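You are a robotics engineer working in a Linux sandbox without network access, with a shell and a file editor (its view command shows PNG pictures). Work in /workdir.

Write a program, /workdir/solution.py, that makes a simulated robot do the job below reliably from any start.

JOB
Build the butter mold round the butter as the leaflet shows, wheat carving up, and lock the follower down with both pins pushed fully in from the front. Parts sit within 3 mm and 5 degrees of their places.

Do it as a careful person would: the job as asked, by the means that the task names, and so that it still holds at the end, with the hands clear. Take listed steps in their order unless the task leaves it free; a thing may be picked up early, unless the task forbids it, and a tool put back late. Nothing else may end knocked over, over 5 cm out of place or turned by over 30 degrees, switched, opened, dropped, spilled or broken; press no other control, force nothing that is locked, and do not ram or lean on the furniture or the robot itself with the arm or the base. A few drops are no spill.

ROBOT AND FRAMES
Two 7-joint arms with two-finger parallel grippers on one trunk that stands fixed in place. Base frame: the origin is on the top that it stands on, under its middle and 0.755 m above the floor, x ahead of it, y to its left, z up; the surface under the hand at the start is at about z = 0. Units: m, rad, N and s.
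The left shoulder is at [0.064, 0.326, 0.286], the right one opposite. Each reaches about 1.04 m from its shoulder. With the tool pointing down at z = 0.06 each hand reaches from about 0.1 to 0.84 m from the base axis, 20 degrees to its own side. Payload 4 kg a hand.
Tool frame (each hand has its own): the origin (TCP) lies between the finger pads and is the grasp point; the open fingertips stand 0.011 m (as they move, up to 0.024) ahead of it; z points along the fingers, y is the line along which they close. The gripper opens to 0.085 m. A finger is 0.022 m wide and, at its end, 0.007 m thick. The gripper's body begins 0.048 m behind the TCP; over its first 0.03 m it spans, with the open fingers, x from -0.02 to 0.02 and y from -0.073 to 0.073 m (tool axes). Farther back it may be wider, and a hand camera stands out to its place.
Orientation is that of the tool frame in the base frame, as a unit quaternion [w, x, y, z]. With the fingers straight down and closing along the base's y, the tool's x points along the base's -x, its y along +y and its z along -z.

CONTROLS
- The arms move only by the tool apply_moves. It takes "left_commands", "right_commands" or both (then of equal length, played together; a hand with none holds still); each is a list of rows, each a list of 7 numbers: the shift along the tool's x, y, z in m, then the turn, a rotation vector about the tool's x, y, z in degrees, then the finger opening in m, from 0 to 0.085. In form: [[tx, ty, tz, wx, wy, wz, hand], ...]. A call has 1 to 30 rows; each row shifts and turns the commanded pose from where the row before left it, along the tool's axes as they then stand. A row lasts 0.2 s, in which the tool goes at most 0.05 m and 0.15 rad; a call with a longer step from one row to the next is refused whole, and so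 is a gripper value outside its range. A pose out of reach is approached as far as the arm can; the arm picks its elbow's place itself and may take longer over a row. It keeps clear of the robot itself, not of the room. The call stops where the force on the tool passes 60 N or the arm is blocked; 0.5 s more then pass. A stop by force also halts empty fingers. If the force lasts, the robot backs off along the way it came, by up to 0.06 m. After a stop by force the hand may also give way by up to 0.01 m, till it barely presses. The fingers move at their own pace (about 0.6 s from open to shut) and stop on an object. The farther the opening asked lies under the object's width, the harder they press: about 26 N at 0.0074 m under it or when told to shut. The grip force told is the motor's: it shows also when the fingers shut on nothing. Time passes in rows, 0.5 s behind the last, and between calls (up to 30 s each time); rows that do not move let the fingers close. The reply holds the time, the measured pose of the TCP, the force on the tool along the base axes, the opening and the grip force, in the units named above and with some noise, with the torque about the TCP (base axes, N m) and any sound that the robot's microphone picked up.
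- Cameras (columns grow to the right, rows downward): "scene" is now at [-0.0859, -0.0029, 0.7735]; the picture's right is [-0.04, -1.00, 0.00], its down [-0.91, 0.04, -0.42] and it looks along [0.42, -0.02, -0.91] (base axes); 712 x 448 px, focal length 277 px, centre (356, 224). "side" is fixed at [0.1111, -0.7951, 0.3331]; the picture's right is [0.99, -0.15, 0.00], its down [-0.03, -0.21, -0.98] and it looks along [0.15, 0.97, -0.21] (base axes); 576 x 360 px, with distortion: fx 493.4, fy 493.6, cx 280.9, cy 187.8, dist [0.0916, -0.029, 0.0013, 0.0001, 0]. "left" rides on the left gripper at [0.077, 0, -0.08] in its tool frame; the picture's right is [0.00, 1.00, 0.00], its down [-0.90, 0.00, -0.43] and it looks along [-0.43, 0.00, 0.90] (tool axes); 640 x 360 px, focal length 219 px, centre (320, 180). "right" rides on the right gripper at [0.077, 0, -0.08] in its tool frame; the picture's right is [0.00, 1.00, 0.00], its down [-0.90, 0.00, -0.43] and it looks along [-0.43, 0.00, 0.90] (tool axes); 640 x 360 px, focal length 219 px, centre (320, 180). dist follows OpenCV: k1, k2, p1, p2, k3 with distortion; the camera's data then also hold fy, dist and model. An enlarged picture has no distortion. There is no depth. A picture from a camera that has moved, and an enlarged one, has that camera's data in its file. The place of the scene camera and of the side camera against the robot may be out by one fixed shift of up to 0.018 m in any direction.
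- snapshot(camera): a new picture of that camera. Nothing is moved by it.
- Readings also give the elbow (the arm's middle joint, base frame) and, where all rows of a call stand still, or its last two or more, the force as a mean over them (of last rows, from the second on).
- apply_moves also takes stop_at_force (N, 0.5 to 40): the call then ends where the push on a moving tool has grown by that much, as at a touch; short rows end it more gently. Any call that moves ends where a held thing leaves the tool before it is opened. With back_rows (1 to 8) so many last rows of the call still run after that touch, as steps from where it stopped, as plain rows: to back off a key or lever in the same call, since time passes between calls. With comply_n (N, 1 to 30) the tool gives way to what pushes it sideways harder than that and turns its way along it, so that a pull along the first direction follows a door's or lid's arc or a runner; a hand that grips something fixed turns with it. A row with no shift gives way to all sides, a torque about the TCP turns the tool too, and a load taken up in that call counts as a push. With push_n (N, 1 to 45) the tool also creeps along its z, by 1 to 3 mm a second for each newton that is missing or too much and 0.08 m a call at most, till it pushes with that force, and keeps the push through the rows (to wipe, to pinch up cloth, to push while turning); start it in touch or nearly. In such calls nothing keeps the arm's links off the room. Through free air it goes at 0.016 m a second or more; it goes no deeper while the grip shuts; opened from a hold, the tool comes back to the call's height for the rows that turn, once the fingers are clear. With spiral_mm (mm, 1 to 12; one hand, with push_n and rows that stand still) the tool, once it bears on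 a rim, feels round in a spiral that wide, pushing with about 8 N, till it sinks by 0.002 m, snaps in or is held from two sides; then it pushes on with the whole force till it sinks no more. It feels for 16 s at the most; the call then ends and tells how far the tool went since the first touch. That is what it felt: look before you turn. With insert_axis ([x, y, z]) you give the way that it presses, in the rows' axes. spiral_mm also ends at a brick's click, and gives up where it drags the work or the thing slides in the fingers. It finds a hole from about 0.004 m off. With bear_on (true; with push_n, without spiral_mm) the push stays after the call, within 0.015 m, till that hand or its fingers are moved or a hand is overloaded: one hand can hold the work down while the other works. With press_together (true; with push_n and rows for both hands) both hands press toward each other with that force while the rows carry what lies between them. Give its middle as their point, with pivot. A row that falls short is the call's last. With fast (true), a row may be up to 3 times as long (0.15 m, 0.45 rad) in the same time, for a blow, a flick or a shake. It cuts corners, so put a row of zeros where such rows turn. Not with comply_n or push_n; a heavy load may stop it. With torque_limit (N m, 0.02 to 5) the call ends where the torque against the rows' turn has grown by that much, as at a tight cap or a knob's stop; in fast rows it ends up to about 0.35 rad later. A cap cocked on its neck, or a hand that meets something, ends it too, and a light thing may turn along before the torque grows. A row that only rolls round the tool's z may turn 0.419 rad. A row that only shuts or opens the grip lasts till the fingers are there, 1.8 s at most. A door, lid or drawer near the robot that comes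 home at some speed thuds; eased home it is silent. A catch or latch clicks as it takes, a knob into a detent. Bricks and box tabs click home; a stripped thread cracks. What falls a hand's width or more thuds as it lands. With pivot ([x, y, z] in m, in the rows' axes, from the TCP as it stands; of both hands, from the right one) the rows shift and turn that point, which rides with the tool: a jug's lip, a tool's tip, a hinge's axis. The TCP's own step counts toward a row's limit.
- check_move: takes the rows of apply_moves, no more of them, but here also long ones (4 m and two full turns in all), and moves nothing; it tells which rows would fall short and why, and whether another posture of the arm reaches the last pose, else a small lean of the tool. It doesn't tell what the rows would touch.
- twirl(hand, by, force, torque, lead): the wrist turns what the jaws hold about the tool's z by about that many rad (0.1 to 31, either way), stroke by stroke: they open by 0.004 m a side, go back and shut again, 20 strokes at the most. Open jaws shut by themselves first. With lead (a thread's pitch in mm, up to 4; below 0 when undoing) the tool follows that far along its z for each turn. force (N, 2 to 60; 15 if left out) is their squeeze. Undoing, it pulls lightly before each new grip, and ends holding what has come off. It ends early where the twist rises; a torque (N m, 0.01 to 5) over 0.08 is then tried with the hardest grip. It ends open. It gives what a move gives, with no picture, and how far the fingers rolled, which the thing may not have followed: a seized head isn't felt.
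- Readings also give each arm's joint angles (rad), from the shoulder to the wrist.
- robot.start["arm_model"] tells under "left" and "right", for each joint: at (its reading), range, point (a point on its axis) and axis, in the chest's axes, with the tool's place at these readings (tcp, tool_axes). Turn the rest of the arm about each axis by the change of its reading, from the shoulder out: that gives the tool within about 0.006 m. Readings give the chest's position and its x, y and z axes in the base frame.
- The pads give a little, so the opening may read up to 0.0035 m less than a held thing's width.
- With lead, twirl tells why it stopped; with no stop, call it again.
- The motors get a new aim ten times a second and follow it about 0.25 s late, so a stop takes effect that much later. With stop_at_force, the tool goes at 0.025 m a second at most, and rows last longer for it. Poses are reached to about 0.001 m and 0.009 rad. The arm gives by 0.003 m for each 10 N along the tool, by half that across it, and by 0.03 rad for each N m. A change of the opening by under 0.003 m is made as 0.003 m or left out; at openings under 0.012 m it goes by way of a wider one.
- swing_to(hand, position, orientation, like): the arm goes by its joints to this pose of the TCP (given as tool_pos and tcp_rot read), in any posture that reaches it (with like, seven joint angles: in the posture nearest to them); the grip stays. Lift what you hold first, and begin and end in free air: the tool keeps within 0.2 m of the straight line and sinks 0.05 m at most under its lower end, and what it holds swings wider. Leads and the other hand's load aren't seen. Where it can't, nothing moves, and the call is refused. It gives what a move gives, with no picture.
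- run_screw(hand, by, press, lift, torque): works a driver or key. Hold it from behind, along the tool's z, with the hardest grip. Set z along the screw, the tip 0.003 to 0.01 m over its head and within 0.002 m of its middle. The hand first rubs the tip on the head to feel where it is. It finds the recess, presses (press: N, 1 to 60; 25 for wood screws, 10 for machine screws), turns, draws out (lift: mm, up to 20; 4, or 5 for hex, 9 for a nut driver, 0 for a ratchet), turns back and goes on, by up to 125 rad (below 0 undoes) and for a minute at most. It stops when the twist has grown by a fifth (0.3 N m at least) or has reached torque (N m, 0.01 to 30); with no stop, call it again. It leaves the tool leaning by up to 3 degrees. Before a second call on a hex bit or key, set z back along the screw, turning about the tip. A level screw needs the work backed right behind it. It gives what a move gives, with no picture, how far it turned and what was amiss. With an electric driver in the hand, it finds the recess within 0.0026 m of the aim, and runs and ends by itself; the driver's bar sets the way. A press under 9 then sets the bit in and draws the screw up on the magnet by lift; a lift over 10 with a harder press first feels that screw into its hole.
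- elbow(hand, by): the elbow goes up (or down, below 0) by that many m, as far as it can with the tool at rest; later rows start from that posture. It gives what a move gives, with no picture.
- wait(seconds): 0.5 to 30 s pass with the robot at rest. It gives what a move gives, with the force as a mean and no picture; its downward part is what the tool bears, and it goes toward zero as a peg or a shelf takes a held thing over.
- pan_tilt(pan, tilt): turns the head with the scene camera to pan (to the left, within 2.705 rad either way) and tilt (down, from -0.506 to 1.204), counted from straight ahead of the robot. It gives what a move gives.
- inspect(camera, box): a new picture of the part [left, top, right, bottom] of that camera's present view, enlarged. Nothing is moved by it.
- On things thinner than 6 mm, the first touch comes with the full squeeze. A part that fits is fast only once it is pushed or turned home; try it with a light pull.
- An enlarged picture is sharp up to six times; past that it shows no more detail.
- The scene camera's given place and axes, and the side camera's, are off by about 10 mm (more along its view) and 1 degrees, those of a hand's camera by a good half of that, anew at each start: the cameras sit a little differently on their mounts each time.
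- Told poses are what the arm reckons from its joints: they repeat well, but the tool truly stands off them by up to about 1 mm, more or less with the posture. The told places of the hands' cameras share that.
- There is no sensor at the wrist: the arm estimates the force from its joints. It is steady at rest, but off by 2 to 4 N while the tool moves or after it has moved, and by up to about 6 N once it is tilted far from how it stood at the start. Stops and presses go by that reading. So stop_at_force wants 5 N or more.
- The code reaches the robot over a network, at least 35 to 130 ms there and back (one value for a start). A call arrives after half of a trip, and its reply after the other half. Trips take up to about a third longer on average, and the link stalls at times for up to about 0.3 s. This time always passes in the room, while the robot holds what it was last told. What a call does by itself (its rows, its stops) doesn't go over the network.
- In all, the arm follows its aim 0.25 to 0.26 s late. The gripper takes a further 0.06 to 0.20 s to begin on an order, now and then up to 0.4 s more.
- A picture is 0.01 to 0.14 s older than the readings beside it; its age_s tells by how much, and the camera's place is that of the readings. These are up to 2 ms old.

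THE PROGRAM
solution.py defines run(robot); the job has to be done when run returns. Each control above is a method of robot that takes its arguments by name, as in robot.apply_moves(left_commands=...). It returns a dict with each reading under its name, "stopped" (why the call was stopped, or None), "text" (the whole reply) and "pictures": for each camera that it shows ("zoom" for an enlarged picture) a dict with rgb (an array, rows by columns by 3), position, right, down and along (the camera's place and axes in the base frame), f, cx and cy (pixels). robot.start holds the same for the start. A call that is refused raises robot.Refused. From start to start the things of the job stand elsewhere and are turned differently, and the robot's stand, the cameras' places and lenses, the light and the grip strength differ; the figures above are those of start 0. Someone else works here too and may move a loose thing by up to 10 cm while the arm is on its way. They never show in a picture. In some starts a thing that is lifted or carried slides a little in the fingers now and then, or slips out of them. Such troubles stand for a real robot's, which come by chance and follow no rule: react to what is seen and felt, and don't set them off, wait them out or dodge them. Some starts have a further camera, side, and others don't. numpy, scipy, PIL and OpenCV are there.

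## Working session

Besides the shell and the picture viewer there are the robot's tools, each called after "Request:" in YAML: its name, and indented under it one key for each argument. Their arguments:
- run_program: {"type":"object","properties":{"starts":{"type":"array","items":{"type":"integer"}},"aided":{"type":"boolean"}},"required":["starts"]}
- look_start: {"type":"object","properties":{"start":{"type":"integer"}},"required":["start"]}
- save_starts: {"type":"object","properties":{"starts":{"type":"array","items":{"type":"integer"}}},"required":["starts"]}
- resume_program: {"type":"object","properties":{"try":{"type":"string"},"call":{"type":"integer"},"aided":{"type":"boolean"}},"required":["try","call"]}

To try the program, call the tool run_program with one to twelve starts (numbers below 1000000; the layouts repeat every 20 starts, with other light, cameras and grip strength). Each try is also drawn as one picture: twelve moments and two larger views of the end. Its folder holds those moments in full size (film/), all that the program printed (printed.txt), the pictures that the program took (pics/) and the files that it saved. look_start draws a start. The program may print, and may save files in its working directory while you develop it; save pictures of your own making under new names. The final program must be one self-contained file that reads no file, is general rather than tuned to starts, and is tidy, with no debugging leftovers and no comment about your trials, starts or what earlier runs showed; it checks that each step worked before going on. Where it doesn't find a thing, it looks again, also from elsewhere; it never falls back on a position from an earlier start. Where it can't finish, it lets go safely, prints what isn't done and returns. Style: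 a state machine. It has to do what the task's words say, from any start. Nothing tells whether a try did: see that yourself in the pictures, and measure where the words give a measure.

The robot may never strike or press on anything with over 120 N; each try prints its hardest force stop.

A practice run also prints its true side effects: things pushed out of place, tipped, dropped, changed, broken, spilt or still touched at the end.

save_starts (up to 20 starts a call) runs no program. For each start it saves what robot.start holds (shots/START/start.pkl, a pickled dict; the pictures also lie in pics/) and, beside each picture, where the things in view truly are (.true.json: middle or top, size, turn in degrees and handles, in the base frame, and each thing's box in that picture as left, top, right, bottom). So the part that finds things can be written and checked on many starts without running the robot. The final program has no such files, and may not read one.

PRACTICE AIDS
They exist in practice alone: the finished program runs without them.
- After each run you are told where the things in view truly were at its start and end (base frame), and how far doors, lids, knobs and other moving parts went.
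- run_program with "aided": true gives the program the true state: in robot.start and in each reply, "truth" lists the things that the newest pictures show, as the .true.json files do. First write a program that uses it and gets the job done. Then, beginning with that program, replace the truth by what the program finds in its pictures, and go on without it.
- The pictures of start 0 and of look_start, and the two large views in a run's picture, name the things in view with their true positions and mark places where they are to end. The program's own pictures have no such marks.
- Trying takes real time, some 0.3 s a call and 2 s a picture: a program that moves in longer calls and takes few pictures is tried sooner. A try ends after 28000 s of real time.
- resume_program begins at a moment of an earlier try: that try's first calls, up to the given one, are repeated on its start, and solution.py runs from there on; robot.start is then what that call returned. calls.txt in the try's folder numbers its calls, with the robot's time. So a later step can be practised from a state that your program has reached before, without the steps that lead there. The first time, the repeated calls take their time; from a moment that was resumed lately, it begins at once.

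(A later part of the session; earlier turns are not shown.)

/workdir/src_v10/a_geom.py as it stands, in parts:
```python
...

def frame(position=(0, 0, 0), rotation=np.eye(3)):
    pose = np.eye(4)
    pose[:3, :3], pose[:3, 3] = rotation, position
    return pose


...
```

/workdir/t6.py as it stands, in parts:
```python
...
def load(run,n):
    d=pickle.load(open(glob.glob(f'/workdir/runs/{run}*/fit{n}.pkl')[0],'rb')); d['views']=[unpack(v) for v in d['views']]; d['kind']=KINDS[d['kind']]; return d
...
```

```bash
cd /workdir && cat > wheat.py <<'EOF'
import sys, glob, json, cv2, numpy as np
C={(0.265,0.03):(0,4,6,8,12,15),(0.215,-0.02):(1,2,5,18,19),(0.265,-0.02):(3,9,14),(0.265,-0.07):(7,16,17),(0.215,-0.07):(10,11),(0.265,-0.12):(13,)}
tiles=[]
for run in sorted(glob.glob(f'runs/{sys.argv[1]}_start*')):
    n=int(run.split('start')[1]); c=next(k for k,v in C.items() if n%20 in v)
    for f in sorted(glob.glob(run+'/pics/*_zoom.json')):
        d=json.load(open(f))
        if d['position'][2]<0.65 or int(f.split('/')[-1][:3])<55: continue
        R=np.stack([d['right'],d['down'],d['along']]); p=R@(np.array([*c,0.05])-d['position'])
        u,v=d['f']*p[0]/p[2]+d['cx'],d['f']*p[1]/p[2]+d['cy']; s=d['f']/p[2]
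        im=cv2.imread(f[:-4]+'png')
        if not(0<u<im.shape[1] and 0<v<im.shape[0]) or s<1500: continue
        patch=cv2.getRectSubPix(im,(int(.02*s),int(.012*s)),(u,v)).reshape(-1,3).mean(0)
        if patch[2]>1.6*patch[0] and patch[2]>70:
            t=cv2.resize(cv2.getRectSubPix(im,(int(.2*s),int(.13*s)),(u,v)),(320,208)); cv2.putText(t,f'{n} {f.split("/")[-1][:3]}',(4,16),0,.55,(0,255,255),2); tiles.append(t); break
while len(tiles)%4: tiles.append(np.zeros_like(tiles[0]))
cv2.imwrite('v/wheat.png',np.vstack([np.hstack(tiles[i:i+4]) for i in range(0,len(tiles),4)]))
EOF
python3 wheat.py 066
```

```text
(no output)
```

View /workdir/v/wheat.png

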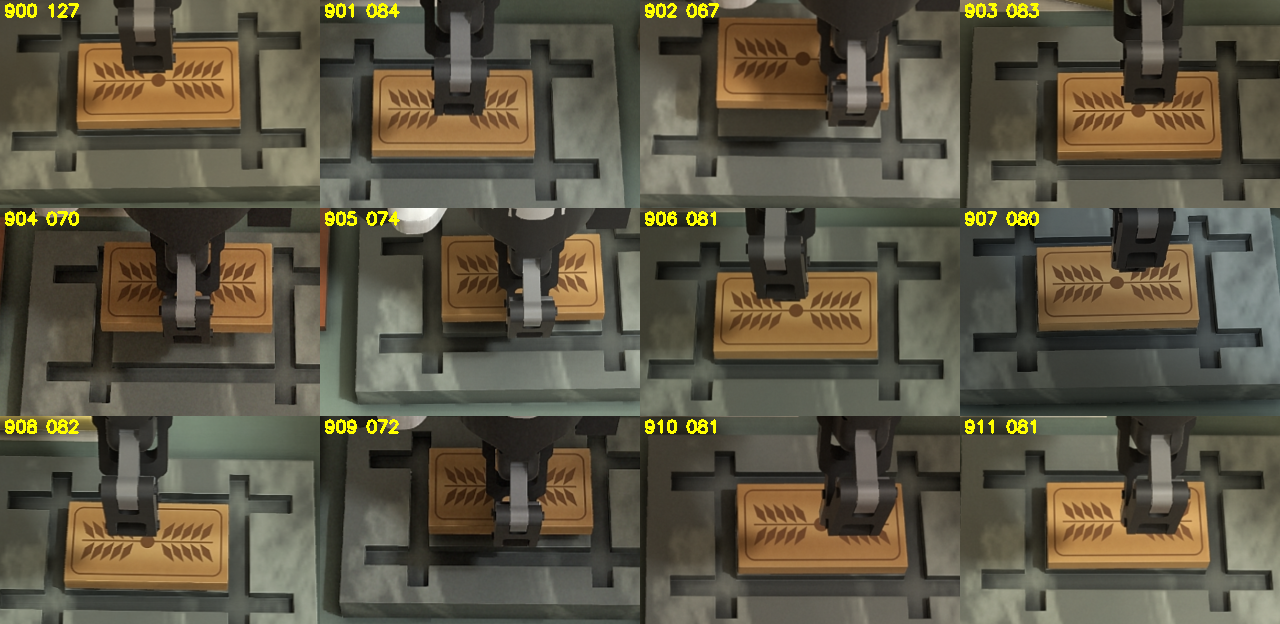

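Request:
run_program:
  starts: [912,913,914,915,916,917,918,919,933,934,945,950]
  aided: false

```text
start 912: the program ran to its end; ended at 702 s after 418 calls; force stops 0; side effects: none; picture: runs/067_start912/film.png
truly, at the start (base frame, m): carved wheat block middle [0.174, 0.244, 0.018], turned -158.0 degrees; short end wall middle [0.355, 0.315, 0.046], turned 0.0 degrees; long side wall middle [0.33, -0.185, 0.046], turned -90.0 degrees; locking pin middle [0.236, -0.14, 0.03], turned -90.0 degrees; short end wall middle [0.355, 0.25, 0.046], turned 0.0 degrees; long side wall middle [0.395, -0.185, 0.046], turned -90.0 degrees; locking pin middle [0.236, -0.215, 0.03], turned -90.0 degrees; worked butter middle [0.388, 0.095, 0.023], turned -90.0 degrees; follower middle [0.3, 0.185, 0.039], turned 0.0 degrees; dinner candle middle [0.66, 0.455, 0.238], turned 100.0 degrees; butter making board middle [0.3, 0.03, 0.017], turned -90.0 degrees; leaflet middle [0.665, 0.1, 0.133], turned -90.0 degrees; soapstone slab middle [0.265, 0.03, 0.028], turned -90.0 degrees; candlestick middle [0.661, 0.454, 0.07], turned -84.0 degrees; dinner candle middle [0.703, 0.58, 0.238], turned 91.0 degrees; candlestick middle [0.704, 0.578, 0.07], turned -93.0 degrees
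truly, at the end (base frame, m): carved wheat block middle [0.266, 0.03, 0.044], turned -90.0 degrees; short end wall middle [0.266, 0.087, 0.064], turned 0.0 degrees; long side wall middle [0.299, 0.03, 0.064], turned -90.0 degrees; locking pin middle [0.259, 0.06, 0.086], turned -90.0 degrees; short end wall middle [0.266, -0.027, 0.064], turned 0.0 degrees; long side wall middle [0.231, 0.03, 0.064], turned -90.0 degrees; locking pin middle [0.259, -0.001, 0.086], turned -90.0 degrees; worked butter middle [0.266, 0.03, 0.061], turned -90.0 degrees; follower middle [0.266, 0.03, 0.099], turned 90.0 degrees; dinner candle middle [0.66, 0.455, 0.238], turned 100.0 degrees; dinner candle middle [0.703, 0.58, 0.238], turned 91.0 degrees; salt shaker middle [0.595, -0.628, 0.06], turned -101.0 degrees
truly, parts that move: serving turntable turns from 0 (shut) to 360 (open) degrees: -0 at the start, -0 to -0 on the way, -0 at the end
The mold is built and both pins are in.

start 913: the program ran to its end; ended at 1267 s after 733 calls; force stops 0; side effects: none; picture: runs/067_start913/film.png
truly, at the start (base frame, m): carved wheat block middle [0.205, 0.154, 0.018], turned 159.0 degrees; short end wall middle [0.355, 0.165, 0.046], turned 0.0 degrees; long side wall middle [0.33, -0.335, 0.046], turned -90.0 degrees; locking pin middle [0.236, -0.29, 0.03], turned -90.0 degrees; short end wall middle [0.355, 0.1, 0.046], turned 0.0 degrees; long side wall middle [0.395, -0.335, 0.046], turned -90.0 degrees; locking pin middle [0.236, -0.365, 0.03], turned -90.0 degrees; worked butter middle [0.387, -0.119, 0.023], turned 75.0 degrees; follower middle [0.3, 0.035, 0.039], turned 0.0 degrees; dinner candle middle [0.655, 0.255, 0.238], turned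 105.0 degrees; leaflet middle [0.665, -0.05, 0.133], turned -90.0 degrees; soapstone slab middle [0.265, -0.12, 0.028], turned -90.0 degrees; butter making board middle [0.3, -0.12, 0.017], turned -90.0 degrees; serving turntable middle [0.615, -0.673, 0.022], turned to -0.0 degrees (shut 0.0, open 360.0); turntable foot middle [0.615, -0.673, 0.007], turned -93.0 degrees
truly, at the end (base frame, m): carved wheat block middle [0.265, -0.12, 0.044], turned -90.0 degrees; short end wall middle [0.266, -0.063, 0.064], turned 0.0 degrees; long side wall middle [0.299, -0.119, 0.064], turned -90.0 degrees; locking pin middle [0.259, -0.089, 0.086], turned -90.0 degrees; short end wall middle [0.266, -0.177, 0.064], turned 0.0 degrees; long side wall middle [0.231, -0.119, 0.064], turned -90.0 degrees; locking pin middle [0.259, -0.151, 0.086], turned -90.0 degrees; worked butter middle [0.265, -0.119, 0.061], turned 90.0 degrees; follower middle [0.266, -0.12, 0.099], turned -90.0 degrees; dinner candle middle [0.651, 0.431, 0.238], turned 104.0 degrees; dinner candle middle [0.655, 0.255, 0.238], turned 105.0 degrees
truly, parts that move: serving turntable turns from 0 (shut) to 360 (open) degrees: -0 at the start, -0 to -0 on the way, -0 at the end
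the wheat block slipped out of the fingers; looking for it
the wheat block slipped out of the fingers; looking for it
the left end wall slipped out of the fingers; looking for it
The mold is built and both pins are in.

start 914: the program ran to its end; ended at 894 s after 496 calls; force stops 0; side effects: none; picture: runs/067_start914/film.png
truly, at the start (base frame, m): carved wheat block middle [0.212, 0.256, 0.018], turned -140.0 degrees; short end wall middle [0.355, 0.265, 0.046], turned 0.0 degrees; long side wall middle [0.33, -0.235, 0.046], turned -90.0 degrees; locking pin middle [0.236, -0.19, 0.03], turned -90.0 degrees; short end wall middle [0.355, 0.2, 0.046], turned 0.0 degrees; long side wall middle [0.395, -0.235, 0.046], turned -90.0 degrees; locking pin middle [0.236, -0.265, 0.03], turned -90.0 degrees; worked butter middle [0.388, 0.045, 0.023], turned -90.0 degrees; follower middle [0.3, 0.135, 0.039], turned 0.0 degrees; dinner candle middle [0.645, 0.343, 0.238], turned 105.0 degrees; leaflet middle [0.665, 0.05, 0.133], turned -90.0 degrees; soapstone slab middle [0.265, -0.02, 0.028], turned -90.0 degrees; butter making board middle [0.3, -0.02, 0.017], turned -90.0 degrees; candlestick middle [0.646, 0.342, 0.07], turned -79.0 degrees
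truly, at the end (base frame, m): carved wheat block middle [0.265, -0.02, 0.044], turned -90.0 degrees; short end wall middle [0.266, 0.037, 0.064], turned 0.0 degrees; long side wall middle [0.299, -0.019, 0.064], turned -90.0 degrees; locking pin middle [0.259, 0.012, 0.086], turned -90.0 degrees; short end wall middle [0.266, -0.077, 0.064], turned 0.0 degrees; long side wall middle [0.231, -0.019, 0.064], turned -90.0 degrees; locking pin middle [0.259, -0.051, 0.086], turned -90.0 degrees; worked butter middle [0.266, -0.02, 0.061], turned -91.0 degrees; follower middle [0.266, -0.02, 0.099], turned 90.0 degrees; dinner candle middle [0.645, 0.343, 0.238], turned 105.0 degrees; dinner candle middle [0.699, 0.518, 0.238], turned 102.0 degrees; salt shaker middle [0.567, -0.682, 0.06], turned -116.0 degrees
truly, parts that move: serving turntable turns from 0 (shut) to 360 (open) degrees: -0 at the start, -0 to -0 on the way, -0 at the end
The mold is built and both pins are in.

start 915: the program ran to its end; ended at 686 s after 385 calls; force stops 0; side effects: none; picture: runs/067_start915/film.png
truly, at the start (base frame, m): carved wheat block middle [0.169, 0.215, 0.017], turned -129.0 degrees; short end wall middle [0.355, 0.315, 0.046], turned 0.0 degrees; long side wall middle [0.33, -0.185, 0.046], turned -90.0 degrees; locking pin middle [0.236, -0.14, 0.03], turned -90.0 degrees; short end wall middle [0.355, 0.25, 0.046], turned 0.0 degrees; long side wall middle [0.395, -0.185, 0.046], turned -90.0 degrees; locking pin middle [0.236, -0.215, 0.03], turned -90.0 degrees; worked butter middle [0.388, 0.095, 0.023], turned -90.0 degrees; follower middle [0.3, 0.185, 0.039], turned 0.0 degrees; dinner candle middle [0.655, 0.387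, 0.238], turned 110.0 degrees; butter making board middle [0.3, 0.03, 0.017], turned -90.0 degrees; soapstone slab middle [0.265, 0.03, 0.028], turned -90.0 degrees; candlestick middle [0.656, 0.386, 0.07], turned -74.0 degrees; leaflet middle [0.665, 0.1, 0.133], turned -90.0 degrees; dinner candle middle [0.693, 0.58, 0.238], turned 86.0 degrees
truly, at the end (base frame, m): carved wheat block middle [0.265, 0.03, 0.044], turned -90.0 degrees; short end wall middle [0.266, 0.087, 0.064], turned 0.0 degrees; long side wall middle [0.299, 0.029, 0.064], turned -90.0 degrees; locking pin middle [0.259, 0.061, 0.086], turned -90.0 degrees; short end wall middle [0.266, -0.027, 0.064], turned 0.0 degrees; long side wall middle [0.231, 0.029, 0.064], turned -90.0 degrees; locking pin middle [0.259, -0.001, 0.086], turned -90.0 degrees; worked butter middle [0.266, 0.029, 0.061], turned -90.0 degrees; follower middle [0.266, 0.03, 0.099], turned 90.0 degrees; dinner candle middle [0.655, 0.387, 0.238], turned 110.0 degrees; salt shaker middle [0.561, -0.527, 0.06], turned -125.0 degrees; pepper shaker middle [0.603, -0.556, 0.06], turned -125.0 degrees; dinner candle middle [0.693, 0.58, 0.238], turned 86.0 degrees
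truly, parts that move: serving turntable turns from 0 (shut) to 360 (open) degrees: -0 at the start, -0 to -0 on the way, -0 at the end
The mold is built and both pins are in.

start 916: the program ran to its end; ended at 745 s after 423 calls; force stops 0; side effects: none; picture: runs/067_start916/film.png
truly, at the start (base frame, m): carved wheat block middle [0.206, 0.233, 0.018], turned -113.0 degrees; short end wall middle [0.355, 0.215, 0.046], turned 0.0 degrees; long side wall middle [0.33, -0.285, 0.046], turned -90.0 degrees; locking pin middle [0.236, -0.24, 0.03], turned -90.0 degrees; short end wall middle [0.355, 0.15, 0.046], turned 0.0 degrees; long side wall middle [0.395, -0.285, 0.046], turned -90.0 degrees; locking pin middle [0.236, -0.315, 0.03], turned -90.0 degrees; worked butter middle [0.402, 0.041, 0.023], turned -85.0 degrees; follower middle [0.3, 0.085, 0.039], turned 0.0 degrees; dinner candle middle [0.652, 0.357, 0.238], turned 84.0 degrees; leaflet middle [0.665, 0.0, 0.133], turned -90.0 degrees; butter making board middle [0.3, -0.07, 0.017], turned -90.0 degrees; soapstone slab middle [0.265, -0.07, 0.028], turned -90.0 degrees; candlestick middle [0.652, 0.356, 0.07], turned -101.0 degrees; dinner candle middle [0.697, 0.474, 0.238], turned 100.0 degrees
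truly, at the end (base frame, m): carved wheat block middle [0.265, -0.07, 0.044], turned -90.0 degrees; short end wall middle [0.266, -0.013, 0.064], turned 0.0 degrees; long side wall middle [0.299, -0.07, 0.064], turned -90.0 degrees; locking pin middle [0.259, -0.039, 0.086], turned -90.0 degrees; short end wall middle [0.266, -0.127, 0.064], turned 0.0 degrees; long side wall middle [0.231, -0.071, 0.064], turned -90.0 degrees; locking pin middle [0.259, -0.101, 0.086], turned -90.0 degrees; worked butter middle [0.266, -0.07, 0.061], turned -90.0 degrees; follower middle [0.266, -0.07, 0.099], turned -90.0 degrees; dinner candle middle [0.652, 0.357, 0.238], turned 84.0 degrees; dinner candle middle [0.697, 0.474, 0.238], turned 100.0 degrees
truly, parts that move: serving turntable turns from 0 (shut) to 360 (open) degrees: -0 at the start, -0 to -0 on the way, -0 at the end
The mold is built and both pins are in.

start 917: the program ran to its end; ended at 690 s after 423 calls; force stops 0; side effects: none; picture: runs/067_start917/film.png
truly, at the start (base frame, m): carved wheat block middle [0.207, 0.237, 0.018], turned 59.0 degrees; short end wall middle [0.355, 0.215, 0.046], turned 0.0 degrees; long side wall middle [0.33, -0.285, 0.046], turned -90.0 degrees; locking pin middle [0.236, -0.24, 0.03], turned -90.0 degrees; short end wall middle [0.355, 0.15, 0.046], turned 0.0 degrees; long side wall middle [0.395, -0.285, 0.046], turned -90.0 degrees; locking pin middle [0.236, -0.315, 0.03], turned -90.0 degrees; worked butter middle [0.38, -0.043, 0.023], turned 82.0 degrees; follower middle [0.3, 0.085, 0.039], turned 0.0 degrees; dinner candle middle [0.674, 0.329, 0.238], turned 101.0 degrees; leaflet middle [0.665, 0.0, 0.133],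 turned -90.0 degrees; soapstone slab middle [0.265, -0.07, 0.028], turned -90.0 degrees; butter making board middle [0.3, -0.07, 0.017], turned -90.0 degrees; candlestick middle [0.674, 0.327, 0.07], turned -84.0 degrees; dinner candle middle [0.68, 0.473, 0.238], turned 95.0 degrees
truly, at the end (base frame, m): carved wheat block middle [0.265, -0.07, 0.044], turned 90.0 degrees; short end wall middle [0.266, -0.013, 0.064], turned 0.0 degrees; long side wall middle [0.299, -0.07, 0.064], turned -90.0 degrees; locking pin middle [0.259, -0.039, 0.086], turned -90.0 degrees; short end wall middle [0.266, -0.127, 0.064], turned 0.0 degrees; long side wall middle [0.231, -0.07, 0.064], turned -90.0 degrees; locking pin middle [0.259, -0.101, 0.086], turned -90.0 degrees; worked butter middle [0.265, -0.069, 0.061], turned 90.0 degrees; follower middle [0.266, -0.071, 0.099], turned 90.0 degrees; dinner candle middle [0.68, 0.473, 0.238], turned 95.0 degrees; dinner candle middle [0.674, 0.329, 0.238], turned 101.0 degrees
truly, parts that move: serving turntable turns from 0 (shut) to 360 (open) degrees: -0 at the start, -0 to -0 on the way, -0 at the end
The mold is built and both pins are in.

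start 918: the program ran to its end; ended at 752 s after 455 calls; force stops 0; side effects: none; picture: runs/067_start918/film.png
truly, at the start (base frame, m): carved wheat block middle [0.173, 0.254, 0.018], turned -132.0 degrees; short end wall middle [0.305, 0.265, 0.046], turned 0.0 degrees; long side wall middle [0.28, -0.235, 0.046], turned -90.0 degrees; locking pin middle [0.186, -0.19, 0.03], turned -90.0 degrees; short end wall middle [0.305, 0.2, 0.046], turned 0.0 degrees; long side wall middle [0.345, -0.235, 0.046], turned -90.0 degrees; locking pin middle [0.186, -0.265, 0.03], turned -90.0 degrees; worked butter middle [0.352, 0.009, 0.023], turned 103.0 degrees; follower middle [0.25, 0.135, 0.039], turned 0.0 degrees; dinner candle middle [0.625, 0.379, 0.238], turned 93.0 degrees; leaflet middle [0.615, 0.05, 0.133], turned -90.0 degrees; dinner candle middle [0.618, 0.515, 0.238], turned 92.0 degrees; butter making board middle [0.25, -0.02, 0.017], turned -90.0 degrees; soapstone slab middle [0.215, -0.02, 0.028], turned -90.0 degrees; candlestick middle [0.625, 0.378, 0.07], turned -91.0 degrees
truly, at the end (base frame, m): carved wheat block middle [0.215, -0.02, 0.044], turned -90.0 degrees; short end wall middle [0.216, 0.037, 0.064], turned 0.0 degrees; long side wall middle [0.249, -0.021, 0.064], turned -90.0 degrees; locking pin middle [0.209, 0.01, 0.086], turned -90.0 degrees; short end wall middle [0.216, -0.077, 0.064], turned 0.0 degrees; long side wall middle [0.181, -0.021, 0.064], turned -90.0 degrees; locking pin middle [0.209, -0.052, 0.086], turned -90.0 degrees; worked butter middle [0.216, -0.02, 0.061], turned 90.0 degrees; follower middle [0.216, -0.02, 0.099], turned 90.0 degrees; dinner candle middle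 [0.618, 0.515, 0.238], turned 92.0 degrees; dinner candle middle [0.625, 0.379, 0.238], turned 93.0 degrees; salt shaker middle [0.53, -0.687, 0.06], turned -101.0 degrees; serving turntable middle [0.575, -0.586, 0.022], turned to -0.0 degrees (shut 0.0, open 360.0); candlestick middle [0.618, 0.514, 0.07], turned -92.0 degrees
truly, parts that move: serving turntable turns from 0 (shut) to 360 (open) degrees: -0 at the start, -0 to -0 on the way, -0 at the end
The mold is built and both pins are in.

start 919: the program ran to its end; ended at 816 s after 467 calls; force stops 0; side effects: none; picture: runs/067_start919/film.png
truly, at the start (base frame, m): carved wheat block middle [0.18, 0.289, 0.018], turned 28.0 degrees; short end wall middle [0.305, 0.265, 0.046], turned 0.0 degrees; long side wall middle [0.28, -0.235, 0.046], turned -90.0 degrees; locking pin middle [0.186, -0.19, 0.03], turned -90.0 degrees; short end wall middle [0.305, 0.2, 0.046], turned 0.0 degrees; long side wall middle [0.345, -0.235, 0.046], turned -90.0 degrees; locking pin middle [0.186, -0.265, 0.03], turned -90.0 degrees; worked butter middle [0.338, 0.045, 0.023], turned -90.0 degrees; follower middle [0.25, 0.135, 0.039], turned 0.0 degrees; dinner candle middle [0.635, 0.397, 0.238], turned 77.0 degrees; dinner candle middle [0.641, 0.53, 0.238], turned 102.0 degrees; leaflet middle [0.615, 0.05, 0.133], turned -90.0 degrees; candlestick middle [0.635, 0.396, 0.07], turned -108.0 degrees; butter making board middle [0.25, -0.02, 0.017], turned -90.0 degrees; soapstone slab middle [0.215, -0.02, 0.028], turned -90.0 degrees; candlestick middle [0.641, 0.529, 0.07], turned -82.0 degrees
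truly, at the end (base frame, m): carved wheat block middle [0.215, -0.02, 0.044], turned 90.0 degrees; short end wall middle [0.216, 0.037, 0.064], turned 0.0 degrees; long side wall middle [0.249, -0.019, 0.064], turned -90.0 degrees; locking pin middle [0.209, 0.011, 0.086], turned -90.0 degrees; short end wall middle [0.216, -0.077, 0.064], turned 0.0 degrees; long side wall middle [0.181, -0.019, 0.064], turned -90.0 degrees; locking pin middle [0.209, -0.051, 0.086], turned -90.0 degrees; worked butter middle [0.215, -0.02, 0.061], turned -90.0 degrees; follower middle [0.216, -0.019, 0.099], turned -90.0 degrees; dinner candle middle [0.635, 0.397, 0.238], turned 77.0 degrees; dinner candle middle [0.641, 0.53, 0.238], turned 102.0 degrees; salt shaker middle [0.521, -0.569, 0.06], turned -96.0 degrees; pepper shaker middle [0.572, -0.574, 0.06], turned -96.0 degrees; serving turntable middle [0.557, -0.465, 0.022], turned to -0.0 degrees (shut 0.0, open 360.0)
truly, parts that move: serving turntable turns from 0 (shut) to 360 (open) degrees: -0 at the start, -0 to -0 on the way, -0 at the end
The mold is built and both pins are in.

start 933: the program ran to its end; ended at 783 s after 450 calls; force stops 0; side effects: none; picture: runs/067_start933/film.png
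truly, at the start (base frame, m): carved wheat block middle [0.205, 0.154, 0.018], turned 159.0 degrees; short end wall middle [0.355, 0.165, 0.046], turned 0.0 degrees; long side wall middle [0.33, -0.335, 0.046], turned -90.0 degrees; locking pin middle [0.236, -0.29, 0.03], turned -90.0 degrees; short end wall middle [0.355, 0.1, 0.046], turned 0.0 degrees; long side wall middle [0.395, -0.335, 0.046], turned -90.0 degrees; locking pin middle [0.236, -0.365, 0.03], turned -90.0 degrees; worked butter middle [0.387, -0.119, 0.023], turned 75.0 degrees; follower middle [0.3, 0.035, 0.039], turned 0.0 degrees; dinner candle middle [0.655, 0.255, 0.238], turned 105.0 degrees; leaflet middle [0.665, -0.05, 0.133], turned -90.0 degrees; serving turntable middle [0.615, -0.673, 0.022], turned to -0.0 degrees (shut 0.0, open 360.0); candlestick middle [0.656, 0.254, 0.07], turned -79.0 degrees; butter making board middle [0.3, -0.12, 0.017], turned -90.0 degrees; soapstone slab middle [0.265, -0.12, 0.028], turned -90.0 degrees; dinner candle middle [0.651, 0.431, 0.238], turned 104.0 degrees
truly, at the end (base frame, m): carved wheat block middle [0.265, -0.12, 0.044], turned 90.0 degrees; short end wall middle [0.266, -0.063, 0.064], turned 0.0 degrees; long side wall middle [0.299, -0.121, 0.064], turned -90.0 degrees; locking pin middle [0.259, -0.09, 0.086], turned -90.0 degrees; short end wall middle [0.265, -0.177, 0.064], turned 0.0 degrees; long side wall middle [0.231, -0.121, 0.064], turned -90.0 degrees; locking pin middle [0.259, -0.152, 0.086], turned -90.0 degrees; worked butter middle [0.265, -0.119, 0.061], turned 90.0 degrees; follower middle [0.266, -0.12, 0.099], turned -90.0 degrees; dinner candle middle [0.651, 0.431, 0.238], turned 104.0 degrees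; dinner candle middle [0.655, 0.255, 0.238], turned 105.0 degrees
truly, parts that move: serving turntable turns from 0 (shut) to 360 (open) degrees: -0 at the start, -0 to -0 on the way, -0 at the end
The mold is built and both pins are in.

start 934: the program ran to its end; ended at 690 s after 391 calls; force stops 0; side effects: none; picture: runs/067_start934/film.png
truly, at the start (base frame, m): carved wheat block middle [0.212, 0.256, 0.018], turned -140.0 degrees; short end wall middle [0.355, 0.265, 0.046], turned 0.0 degrees; long side wall middle [0.33, -0.235, 0.046], turned -90.0 degrees; locking pin middle [0.236, -0.19, 0.03], turned -90.0 degrees; short end wall middle [0.355, 0.2, 0.046], turned 0.0 degrees; long side wall middle [0.395, -0.235, 0.046], turned -90.0 degrees; locking pin middle [0.236, -0.265, 0.03], turned -90.0 degrees; worked butter middle [0.388, 0.045, 0.023], turned -90.0 degrees; follower middle [0.3, 0.135, 0.039], turned 0.0 degrees; dinner candle middle [0.645, 0.343, 0.238], turned 105.0 degrees; candlestick middle [0.646, 0.342, 0.07], turned -79.0 degrees; dinner candle middle [0.699, 0.518, 0.238], turned 102.0 degrees; leaflet middle [0.665, 0.05, 0.133], turned -90.0 degrees; soapstone slab middle [0.265, -0.02, 0.028], turned -90.0 degrees; butter making board middle [0.3, -0.02, 0.017], turned -90.0 degrees; candlestick middle [0.7, 0.517, 0.07], turned -82.0 degrees
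truly, at the end (base frame, m): carved wheat block middle [0.265, -0.02, 0.044], turned -90.0 degrees; short end wall middle [0.266, 0.037, 0.064], turned 0.0 degrees; long side wall middle [0.299, -0.021, 0.064], turned -90.0 degrees; locking pin middle [0.259, 0.011, 0.086], turned -90.0 degrees; short end wall middle [0.266, -0.077, 0.064], turned 0.0 degrees; long side wall middle [0.231, -0.021, 0.064], turned -90.0 degrees; locking pin middle [0.259, -0.052, 0.086], turned -90.0 degrees; worked butter middle [0.265, -0.02, 0.061], turned -90.0 degrees; follower middle [0.266, -0.021, 0.099], turned -90.0 degrees; dinner candle middle [0.645, 0.343, 0.238], turned 105.0 degrees; dinner candle middle [0.699, 0.518, 0.238], turned 102.0 degrees; salt shaker middle [0.567, -0.682, 0.06], turned -116.0 degrees
truly, parts that move: serving turntable turns from 0 (shut) to 360 (open) degrees: -0 at the start, -0 to -0 on the way, -0 at the end
The mold is built and both pins are in.

start 945: the program ran to its end; ended at 740 s after 424 calls; force stops 0; side effects: none; picture: runs/067_start945/film.png
truly, at the start (base frame, m): carved wheat block middle [0.181, 0.259, 0.018], turned 55.0 degrees; short end wall middle [0.305, 0.265, 0.046], turned 0.0 degrees; long side wall middle [0.28, -0.235, 0.046], turned -90.0 degrees; locking pin middle [0.186, -0.19, 0.03], turned -90.0 degrees; short end wall middle [0.305, 0.2, 0.046], turned 0.0 degrees; long side wall middle [0.345, -0.235, 0.046], turned -90.0 degrees; locking pin middle [0.186, -0.265, 0.03], turned -90.0 degrees; worked butter middle [0.338, 0.045, 0.023], turned -90.0 degrees; follower middle [0.25, 0.135, 0.039], turned 0.0 degrees; dinner candle middle [0.6, 0.354,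 0.238], turned 88.0 degrees; leaflet middle [0.615, 0.05, 0.133], turned -90.0 degrees; candlestick middle [0.6, 0.353, 0.07], turned -96.0 degrees; dinner candle middle [0.617, 0.529, 0.238], turned 122.0 degrees; candlestick middle [0.618, 0.528, 0.07], turned -62.0 degrees; butter making board middle [0.25, -0.02, 0.017], turned -90.0 degrees; soapstone slab middle [0.215, -0.02, 0.028], turned -90.0 degrees
truly, at the end (base frame, m): carved wheat block middle [0.215, -0.02, 0.044], turned 90.0 degrees; short end wall middle [0.216, 0.037, 0.064], turned 0.0 degrees; long side wall middle [0.249, -0.021, 0.064], turned -90.0 degrees; locking pin middle [0.209, 0.011, 0.086], turned -90.0 degrees; short end wall middle [0.215, -0.077, 0.064], turned 0.0 degrees; long side wall middle [0.181, -0.02, 0.064], turned -90.0 degrees; locking pin middle [0.209, -0.051, 0.086], turned -90.0 degrees; worked butter middle [0.214, -0.021, 0.061], turned -90.0 degrees; follower middle [0.215, -0.021, 0.099], turned 90.0 degrees; dinner candle middle [0.6, 0.354, 0.238], turned 88.0 degrees; dinner candle middle [0.617, 0.529, 0.238], turned 122.0 degrees; candlestick middle [0.6, 0.353, 0.07], turned -96.0 degrees; salt shaker middle [0.55, -0.702, 0.06], turned -100.0 degrees; candlestick middle [0.618, 0.528, 0.07], turned -62.0 degrees; serving turntable middle [0.593, -0.601, 0.022], turned to -0.0 degrees (shut 0.0, open 360.0)
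truly, parts that move: serving turntable turns from 0 (shut) to 360 (open) degrees: -0 at the start, -0 to -0 on the way, -0 at the end
The mold is built and both pins are in.

start 950: the program ran to its end; ended at 805 s after 482 calls; force stops 0; side effects: none; picture: runs/067_start950/film.png
truly, at the start (base frame, m): carved wheat block middle [0.173, 0.215, 0.018], turned -104.0 degrees; short end wall middle [0.305, 0.215, 0.046], turned 0.0 degrees; long side wall middle [0.28, -0.285, 0.046], turned -90.0 degrees; locking pin middle [0.186, -0.24, 0.03], turned -90.0 degrees; short end wall middle [0.305, 0.15, 0.046], turned 0.0 degrees; long side wall middle [0.345, -0.285, 0.046], turned -90.0 degrees; locking pin middle [0.186, -0.315, 0.03], turned -90.0 degrees; worked butter middle [0.338, -0.005, 0.023], turned -90.0 degrees; follower middle [0.25, 0.085, 0.039], turned 0.0 degrees; serving turntable middle [0.528, -0.52, 0.022], turned to -0.0 degrees (shut 0.0, open 360.0); leaflet middle [0.615, 0.0, 0.133], turned -90.0 degrees; dinner candle middle [0.589, 0.354, 0.238], turned 76.0 degrees; salt shaker middle [0.516, -0.629, 0.06], turned -83.0 degrees; soapstone slab middle [0.215, -0.07, 0.028], turned -90.0 degrees; butter making board middle [0.25, -0.07, 0.017], turned -90.0 degrees; pepper shaker middle [0.567, -0.623, 0.06], turned -83.0 degrees
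truly, at the end (base frame, m): carved wheat block middle [0.215, -0.07, 0.044], turned -90.0 degrees; short end wall middle [0.216, -0.013, 0.064], turned 180.0 degrees; long side wall middle [0.249, -0.07, 0.064], turned -90.0 degrees; locking pin middle [0.208, -0.039, 0.086], turned -90.0 degrees; short end wall middle [0.216, -0.127, 0.064], turned 0.0 degrees; long side wall middle [0.181, -0.07, 0.064], turned -90.0 degrees; locking pin middle [0.209, -0.101, 0.086], turned -90.0 degrees; worked butter middle [0.215, -0.07, 0.061], turned -90.0 degrees; follower middle [0.216, -0.07, 0.099], turned 90.0 degrees; dinner candle middle [0.589, 0.354, 0.238], turned 76.0 degrees; dinner candle middle [0.609, 0.486, 0.238], turned 101.0 degrees; salt shaker middle [0.516, -0.629, 0.06], turned -83.0 degrees; serving turntable middle [0.528, -0.52, 0.022], turned to -0.0 degrees (shut 0.0, open 360.0); pepper shaker middle [0.567, -0.623, 0.06], turned -83.0 degrees; candlestick middle [0.589, 0.353, 0.07], turned -108.0 degrees; candlestick middle [0.609, 0.485, 0.07], turned -83.0 degrees
truly, parts that move: serving turntable turns from 0 (shut) to 360 (open) degrees: -0 at the start, -0 to -0 on the way, -0 at the end
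the left end wall slipped out of the fingers; looking for it
The mold is built and both pins are in.
```

```bash
cd /workdir && python3 wheat.py 067; ls runs/067_start950/pics/*.png | xargs -n1 basename | tr '\n' ' ' | cut -c400-3000; cat src/c_kit.py
```

```text
png 079_zoom.png 080_zoom.png 085_zoom.png 089_zoom.png 092_zoom.png 095_left.png 101_left.png 102_zoom.png 103_zoom.png 106_left.png 107_zoom.png 108_zoom.png 114_left.png 115_zoom.png 116_zoom.png 121_zoom.png 126_zoom.png 129_zoom.png 131_right.png 145_right.png 148_right.png 152_right.png 155_right.png 158_zoom.png 159_zoom.png 164_zoom.png 167_right.png 170_right.png 176_right.png 178_zoom.png 180_zoom.png 191_left.png 192_zoom.png 193_zoom.png 195_left.png 196_zoom.png 197_zoom.png 204_left.png 205_zoom.png 206_zoom.png 213_zoom.png 217_zoom.png 220_zoom.png 222_left.png 252_left.png 253_zoom.png 254_zoom.png 257_left.png 258_zoom.png 259_zoom.png 265_left.png 266_zoom.png 267_zoom.png 271_zoom.png 275_left.png 278_left.png 280_left.png 286_left.png 287_zoom.png 288_zoom.png 290_left.png 291_zoom.png 292_zoom.png 300_left.png 301_zoom.png 302_zoom.png 306_zoom.png 309_right.png 313_right.png 315_right.png 321_right.png 322_zoom.png 323_zoom.png 325_right.png 326_zoom.png 327_zoom.png 335_right.png 336_zoom.png 337_zoom.png 341_zoom.png 344_zoom.png 347_zoom.png 350_left.png 356_left.png 357_zoom.png 358_zoom.png 360_left.png 361_zoom.png 362_zoom.png 364_left.png 365_zoom.png 366_zoom.png 372_left.png 373_zoom.png 374_zoom.png 379_zoom.png 382_zoom.png 385_zoom.png 387_left.png 393_left.png 394_left.png 395_zoom.png 396_zoom.png 399_left.png 400_zoom.png 401_zoom.png 403_left.png 404_zoom.png 405_zoom.png 407_left.png 408_left.png 409_zoom.png 410_zoom.png 412_left.png 413_zoom.png 414_zoom.png 421_left.png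 422_zoom.png 423_zoom.png 433_left.png 434_zoom.png 435_zoom.png 439_zoom.png 448_zoom.png 452_zoom.png 474_zoom.png 477_zoom.png 479_left.png 485_left.png 489_left.png 491_left.png 492_zoom.png 493_zoom.png 495_left.png 496_zoom.png 497_zoom.png 499_left.png 500_zoom.png 501_zoom.png 508_left.png 509_zoom.png 510_zoom.png 520_left.png 521_zoom.png 522_zoom.png 526_zoom.png 


# ---------------------------------------------------------------- the kit and the leaflet's steps

BOARD_TOP, SLAB_TOP = 12 * MM, 38 * MM
BOARD_CORNERS = np.array([(-90, -320, -26), (160, -320, -26), (160, 320, -26), (-90, 320, -26)]) * MM   # from the slab


@dataclass(eq=False)
class Rest:
    """A way to lie on level ground: the poses over the ground, and the outline at its height."""
    poses: list
    plan: list
    top: float


@dataclass(eq=False)
class Grip:
    """A way to hold a part. In its axes the fingers close along y and the hand comes down z."""
    width: float
    tips: tuple                 # the heights of the fingertips, the best first, mm
    offsets: tuple = (0,)       # where along x it may be taken, mm
    axes: np.ndarray = field(default_factory=shift)
    slack: float = 0.010        # how much wider the fingers come down

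    @property
    def opening(self):
        return self.width + self.slack

    def hold(self, offset, tips, lean=0, yaw=0):
        """The tool's pose in the part's axes."""
        lowest = tips * MM + 0.011 * abs(np.sin(np.radians(lean)))
        return (self.axes @ shift(offset * MM, 0, lowest) @ turn('y', lean) @ turn('z', yaw)
                @ shift(z=fingertip(self.width)) @ DOWN)


@dataclass(eq=False)
class Kind:
    """A kind of part. Its origin is the middle of its underside (of a pin: of its axis), x along its length."""
    name: str
    shape: Shape
    tint: tuple
    rests: list                 # how it lies on level ground
    grip: Grip = None           # how it is held to be put in
    hover: float = 0.0          # how far over its place it is lined up
    press: float = 0.0          # how far past its place it is lowered, to feel the seat
    rescues: tuple = ()         # how else it may be picked up, to be handed to the other hand
    stand: np.ndarray = None    # the boxes of the rack or cradle that it comes in
    twins: tuple = (np.eye(4), HALF_TURN)       # turns that leave its look unchanged


def upright(length, width, top):
    return Rest([np.eye(4)], [(0, length, width)], top * MM)


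ACROSS, ON_FACE, ON_END, OVER = turn('z', 90), turn('x', -90), turn('y', 90), turn('x', 180)


def wall_rests(length):
    """Upright, or fallen on a face."""
    flat = [turn('z', yaw) @ shift(0, 0.034, 0.006) @ turn('x', 90) for yaw in (0, 180)]
    return [upright(length, 12, 68), Rest(flat, [(0, length, 68)], 12 * MM)]


def wall_rescues(length, offsets, ear_z, ear_width):
    """From a face, across the wall's height or by an ear beyond a slot; by its faces, from an end or from below."""
    half, ear_x = length / 2, (length - ear_width) / 2
    ears = [Grip(ear_width * MM, (-4, 0), (0, 5, -5), shift(x * MM, 0, ear_z * MM) @ ON_FACE @ ACROSS, 0.005)
            for x in (ear_x, -ear_x)]
    return (Grip(0.068, (-4, 0), offsets, shift(z=0.034) @ ON_FACE, 0.014), *ears,
            Grip(0.012, (half - 25, half - 12), (-18, 0, 18), shift(z=0.034) @ ON_END),
            Grip(0.012, (-20, -12), (0, 18, -18), OVER))


def plate_rescues(thickness):
    """By the faces of a plate that stands on a long edge or on an end."""
    middle = shift(z=thickness / 2)
    return (Grip(thickness, (10, 17), (38, -38), middle @ ON_FACE),
            Grip(thickness, (32, 40), (0, 20, -20), middle @ ON_END @ ACROSS))


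def rack(length):
    return box_grid(mirrored((-length / 2, length / 2, 7, 15, 0, 13), 1))


SLAB = Kind('slab', SLAB_SHAPE, None, [Rest([shift(z=26 * MM)], [(0, 132, 210), (0, 55, 101)], 26 * MM)])
BLOCK = Kind('wheat block', BLOCK_SHAPE, (0.32, 0.38), [upright(100, 54, 12)],
             Grip(0.054, (2, 6), (0, 12, -12, 24, -24, 33, -33)), hover=0.016, press=0.003,
             rescues=(Grip(0.054, (-10, -6), (30, -30, 39, -39), OVER), *plate_rescues(0.012)))
SHORT = Kind('end wall', SHORT_SHAPE, (0.50, 0.28), wall_rests(108), Grip(0.012, (36, 56), (0, 16, -16)),
             hover=0.018, press=0.003, rescues=wall_rescues(108, (45, -45), 53, 13.4), stand=rack(44))
LONG = Kind('side wall', LONG_SHAPE, (0.20, 0.25), wall_rests(180), Grip(0.012, (46, 57), (0, 20, -20)),
            hover=0.076, press=0.003, rescues=wall_rescues(180, (38, -38, 77, -77), 16, 26.1), stand=rack(72))
BUTTER = Kind('butter', BUTTER_SHAPE, (0.13, 0.46), [upright(93, 48, 20)],
              Grip(0.050, (3, 8), (0, 10, -10)), hover=0.056, press=-0.001)
FOLLOWER = Kind('follower', FOLLOWER_SHAPE, (0.50, 0.28), [upright(101, 55, 10)], Grip(0.024, (24,)),
                hover=0.034, press=-0.001, rescues=(Grip(0.055, (-8,), (0, 30, -30), OVER), *plate_rescues(0.010)))
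PIN_PLAN = [(-44, 20, 16), (10, 88, 6)]
PIN_CRADLED = Rest([shift(z=0.018)], PIN_PLAN, 0.018)
PIN_LYING = Rest([shift(z=0.006) @ turn('y', 3.5)], PIN_PLAN, 0.006)
PIN = Kind('pin', PIN_SHAPE, (0.20, 0.50), [PIN_CRADLED, PIN_LYING],
           Grip(0.016, (-9, -5), (-50, -54)), hover=0.045, rescues=(Grip(0.0056, (-3.5, -2), (10, 22, 36), ON_FACE),),
           stand=box_grid([(-52, -42, -4, 4, -18, -8), (-21, -15, -8, 8, -18, 3), (26, 32, -8, 8, -18, 3)]),
           twins=tuple(turn('x', roll) for roll in range(0, 360, 30)))


@dataclass(eq=False)
class Step:
    """A part and its place, in the axes of the slab's top (x away from the robot)."""
    name: str
    kind: Kind
    place: np.ndarray


STEPS = [
    Step('the wheat block', BLOCK, ACROSS),
    Step('the right end wall', SHORT, shift(0, -0.057, -0.008)),
    Step('the left end wall', SHORT, shift(0, 0.057, -0.008)),
    Step('the butter', BUTTER, shift(z=0.012) @ ACROSS),
    Step('the back wall', LONG, shift(0.034, 0, -0.008) @ ACROSS),
    Step('the front wall', LONG, shift(-0.034, 0, -0.008) @ ACROSS),
    Step('the follower', FOLLOWER, shift(z=0.034) @ ACROSS),
    Step('the left pin', PIN, shift(-0.006, 0.031, 0.049)),
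    Step('the right pin', PIN, shift(-0.006, -0.031, 0.049)),
]
FENCE = box_grid([(295, 600, -800, 800, 0, 70), (345, 600, -800, 800, 0, 400)])     # before the leaflet, from the slab
SPARE_PLACE = shift(0.2, 0, -SLAB_TOP) @ ACROSS     # on the table behind the board
PIN_TRAVEL = 0.094      # from the tip just before the front wall to the head against it
PIN_BORNE = 0.017       # further out than this the back wall doesn't bear the tip, and the head sags


def mold_of(steps):
    """The slab with the parts of these steps in their places."""
    walls = [(step.place, step.kind.shape) for step in steps if step.kind in (SHORT, LONG)]
    others = [(step.place, step.kind.shape) for step in steps if step.kind not in (SHORT, LONG)]
    return Kind('mold', joined([(np.eye(4), SLAB_SHAPE), *walls], others), None, SLAB.rests)
```

View /workdir/v/wheat.png

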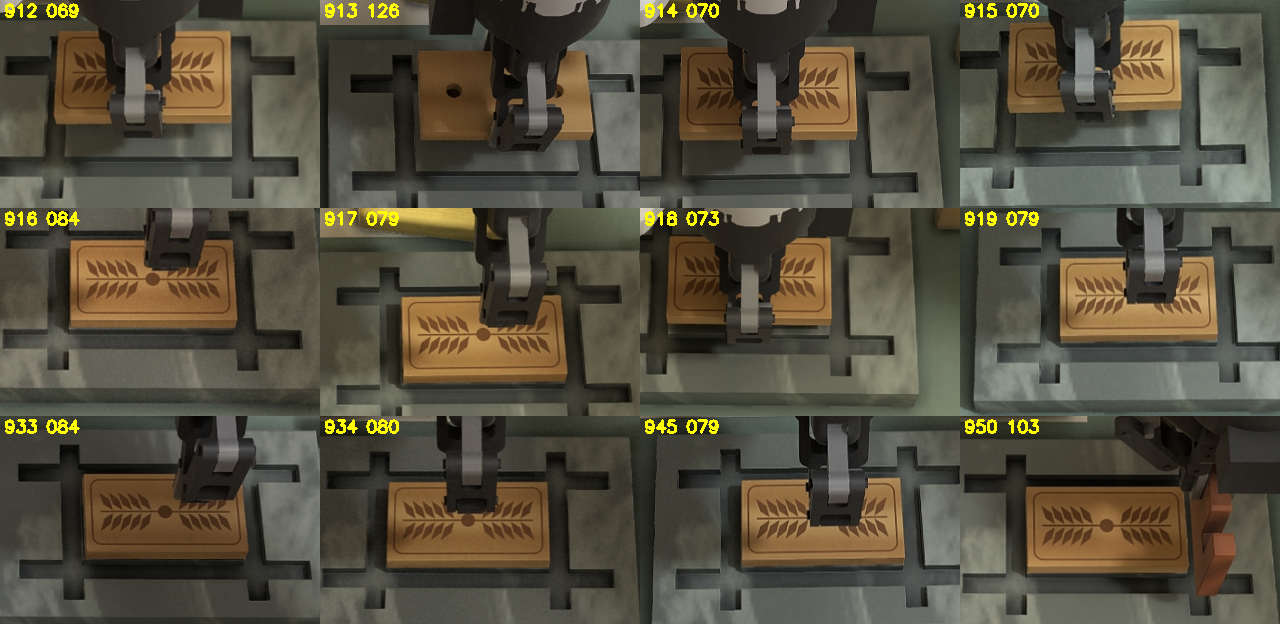

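```bash
cd /workdir && ls runs/067_start913/pics/*.png | xargs -n1 basename | sed 's/.png//' | tr '\n' ' ' | cut -c100-1500; sed -n '50,330p' runs/067_start913/calls.txt | awk '{printf "%s:%s:%s ", $1,$2,substr($4,1,4)}' | cut -c1-4500
```

```text
ft 024_left 028_right 032_right 034_right 037_right 040_right 043_right 046_zoom 047_zoom 053_zoom 056_right 059_right 071_right 074_right 078_right 081_right 086_zoom 087_zoom 094_zoom 097_right 100_right 107_right 110_zoom 112_zoom 124_left 125_zoom 126_zoom 128_left 129_zoom 130_zoom 133_left 134_zoom 135_zoom 139_left 140_zoom 141_zoom 144_left 145_zoom 146_zoom 149_left 150_zoom 151_zoom 167_right 170_right 173_right 176_right 179_zoom 180_zoom 183_zoom 186_zoom 188_right 200_right 202_zoom 204_zoom 216_left 217_zoom 218_zoom 232_right 235_right 238_right 241_right 244_zoom 245_zoom 248_zoom 251_zoom 253_right 266_right 268_zoom 270_zoom 282_left 283_zoom 284_zoom 286_left 287_zoom 288_zoom 294_left 295_zoom 296_zoom 299_left 300_zoom 301_zoom 310_left 313_left 316_left 319_left 324_zoom 325_zoom 328_zoom 331_right 333_right 347_right 349_zoom 351_zoom 362_left 363_zoom 364_zoom 367_left 368_zoom 369_zoom 375_left 376_zoom 377_zoom 382_zoom 385_zoom 388_zoom 390_left 397_left 398_zoom 399_zoom 401_left 402_zoom 403_zoom 409_left 410_zoom 411_zoom 415_zoom 418_zoom 422_zoom 424_left 435_right 438_right 441_right 444_right 447_zoom 448_zoom 451_zoom 454_zoom 456_left 462_left 463_zoom 464_zoom 466_left 467_zoom 468_zoom 474_left 475_zoom 476_zoom 481_zoom 484_zoom 487_zoom 489_left 544_left 545_zoom 546_zoom 548_left 549_zoom 550_zoom 557_left 558_zoom 559_zoom 563_zoom 566_r
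50:168.2:chec 51:174.8:appl 52:178.0:appl 53:178.1:snap 54:178.2:chec 55:182.0:appl 56:182.1:snap 57:182.3:chec 58:185.8:appl 59:185.9:snap 60:186.0:chec 61:189.2:appl 62:189.3:snap 63:203.6:appl 64:204.4:appl 65:210.0:swin 66:210.1:insp 67:210.3:insp 68:227.5:chec 69:227.6:chec 70:227.7:chec 71:232.7:appl 72:233.7:appl 73:233.8:insp 74:235.1:appl 75:239.3:appl 76:239.5:snap 77:241.9:appl 78:242.0:snap 79:243.5:appl 80:244.7:appl 81:250.7:appl 82:251.3:chec 83:251.4:chec 84:251.5:chec 85:251.6:snap 86:254.0:appl 87:254.1:insp 88:255.5:appl 89:255.6:insp 90:257.7:appl 91:259.4:appl 92:260.4:appl 93:262.0:appl 94:266.0:appl 95:267.2:appl 96:273.8:appl 97:275.6:appl 98:275.8:chec 99:277.5:appl 100:277.6:snap 101:277.7:insp 102:277.8:insp 103:280.1:appl 104:280.1:snap 105:280.3:insp 106:280.4:insp 107:283.0:appl 108:284.2:appl 109:284.3:snap 110:284.5:insp 111:284.6:insp 112:287.1:appl 113:288.3:appl 114:288.4:snap 115:288.6:insp 116:288.6:insp 117:291.3:appl 118:292.5:appl 119:292.5:snap 120:292.7:insp 121:292.8:insp 122:295.3:appl 123:296.5:appl 124:296.6:snap 125:296.7:insp 126:296.8:insp 127:299.5:appl 128:300.7:appl 129:304.3:appl 130:306.7:appl 131:307.9:appl 132:314.5:appl 133:315.2:appl 134:316.4:appl 135:318.0:appl 136:319.2:appl 137:319.3:chec 138:325.9:appl 139:327.9:appl 140:328.0:snap 141:328.1:chec 142:331.3:appl 143:331.4:snap 144:331.5:chec 145:334.9:appl 146:335.0:snap 147:335.1:chec 148:338.3:appl 149:338.4:snap 150:352.8:appl 151:352.8:insp 152:353.0:insp 153:354.6:chec 154:360.6:appl 155:360.7:insp 156:362.3:appl 157:366.9:appl 158:367.0:insp 159:369.5:appl 160:369.6:snap 161:371.1:appl 162:372.3:appl 163:378.9:appl 164:381.5:appl 165:382.2:chec 166:382.2:chec 167:382.3:chec 168:382.4:chec 169:382.5:chec 170:382.6:chec 171:382.7:snap 172:386.3:appl 173:386.4:insp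 174:387.8:appl 175:387.9:insp 176:390.0:appl 177:391.5:appl 178:392.5:appl 179:394.1:appl 180:396.7:appl 181:397.9:appl 182:404.4:appl 183:406.2:appl 184:406.3:chec 185:407.9:appl 186:408.0:snap 187:408.2:insp 188:408.3:insp 189:414.2:appl 190:416.8:appl 191:417.8:appl 192:424.4:appl 193:425.2:appl 194:426.4:appl 195:428.0:appl 196:429.0:appl 197:429.1:chec 198:435.7:appl 199:437.5:appl 200:437.6:snap 201:437.7:chec 202:441.1:appl 203:441.2:snap 204:441.3:chec 205:444.7:appl 206:444.9:snap 207:445.0:chec 208:448.2:appl 209:448.3:snap 210:461.6:appl 211:461.7:insp 212:461.9:insp 213:463.5:chec 214:469.5:appl 215:469.7:insp 216:471.2:appl 217:475.8:appl 218:475.9:insp 219:478.4:appl 220:478.5:snap 221:480.2:appl 222:481.4:appl 223:488.0:appl 224:490.6:appl 225:491.2:chec 226:491.3:chec 227:491.4:chec 228:491.4:chec 229:491.5:chec 230:491.7:chec 231:491.8:chec 232:491.9:snap 233:495.7:appl 234:495.7:insp 235:497.1:appl 236:497.2:insp 237:499.3:appl 238:501.0:appl 239:502.0:appl 240:503.6:appl 241:506.0:appl 242:507.2:appl 243:513.8:appl 244:515.6:appl 245:515.7:chec 246:517.2:appl 247:517.3:snap 248:517.5:insp 249:517.6:insp 250:519.8:appl 251:519.9:snap 252:520.0:insp 253:520.1:insp 254:522.6:appl 255:524.0:appl 256:525.5:appl 257:525.6:chec 258:527.4:appl 259:527.5:snap 260:527.6:insp 261:527.7:insp 262:528.2:chec 263:531.6:appl 264:531.7:snap 265:531.8:insp 266:531.9:insp 267:536.8:appl 268:537.8:appl 269:539.5:appl 270:540.7:appl 271:540.8:chec 272:547.4:appl 273:550.2:appl 274:550.3:snap 275:550.4:chec 276:553.8:appl 277:553.9:snap 278:554.0:chec 279:557.2:appl 280:557.4:snap 281:557.5:chec 282:560.9:appl 283:560.9:snap 284:572.1:appl 285:572.9:appl 286:578.6:swin 287:578.7:insp 288:578.8:insp 289:580.8:chec 290:586.8:appl 291:586.9:insp 292:588.7:appl 293:592.2:appl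 294:592.4:snap 295:594.9:appl 296:595.0:snap 297:596.7:appl 298:597.9:appl 299:604.5:appl 300:607.0:appl 301:607.7:chec 302:607.8:chec 303:607.9:chec 304:608.0:chec 305:608.0:chec 306:608.1:chec 307:608.2:chec 308:608.3:chec 309:608.4:snap 310:612.1:appl 311:612.2:insp 312:613.6:appl 313:613.7:insp 314:615.8:appl 315:617.4:appl 316:618.4:appl 317:620.0:appl 318:622.5:appl 319:623.7:appl 320:630.3:appl 321:632.1:appl 322:632.2:chec 323:633.8:appl 324:633.9:snap 325:634.1:insp 326:634.2:insp 327:636.5:appl 328:636.5:snap 329:636.7:insp 330:636.8:insp 
```

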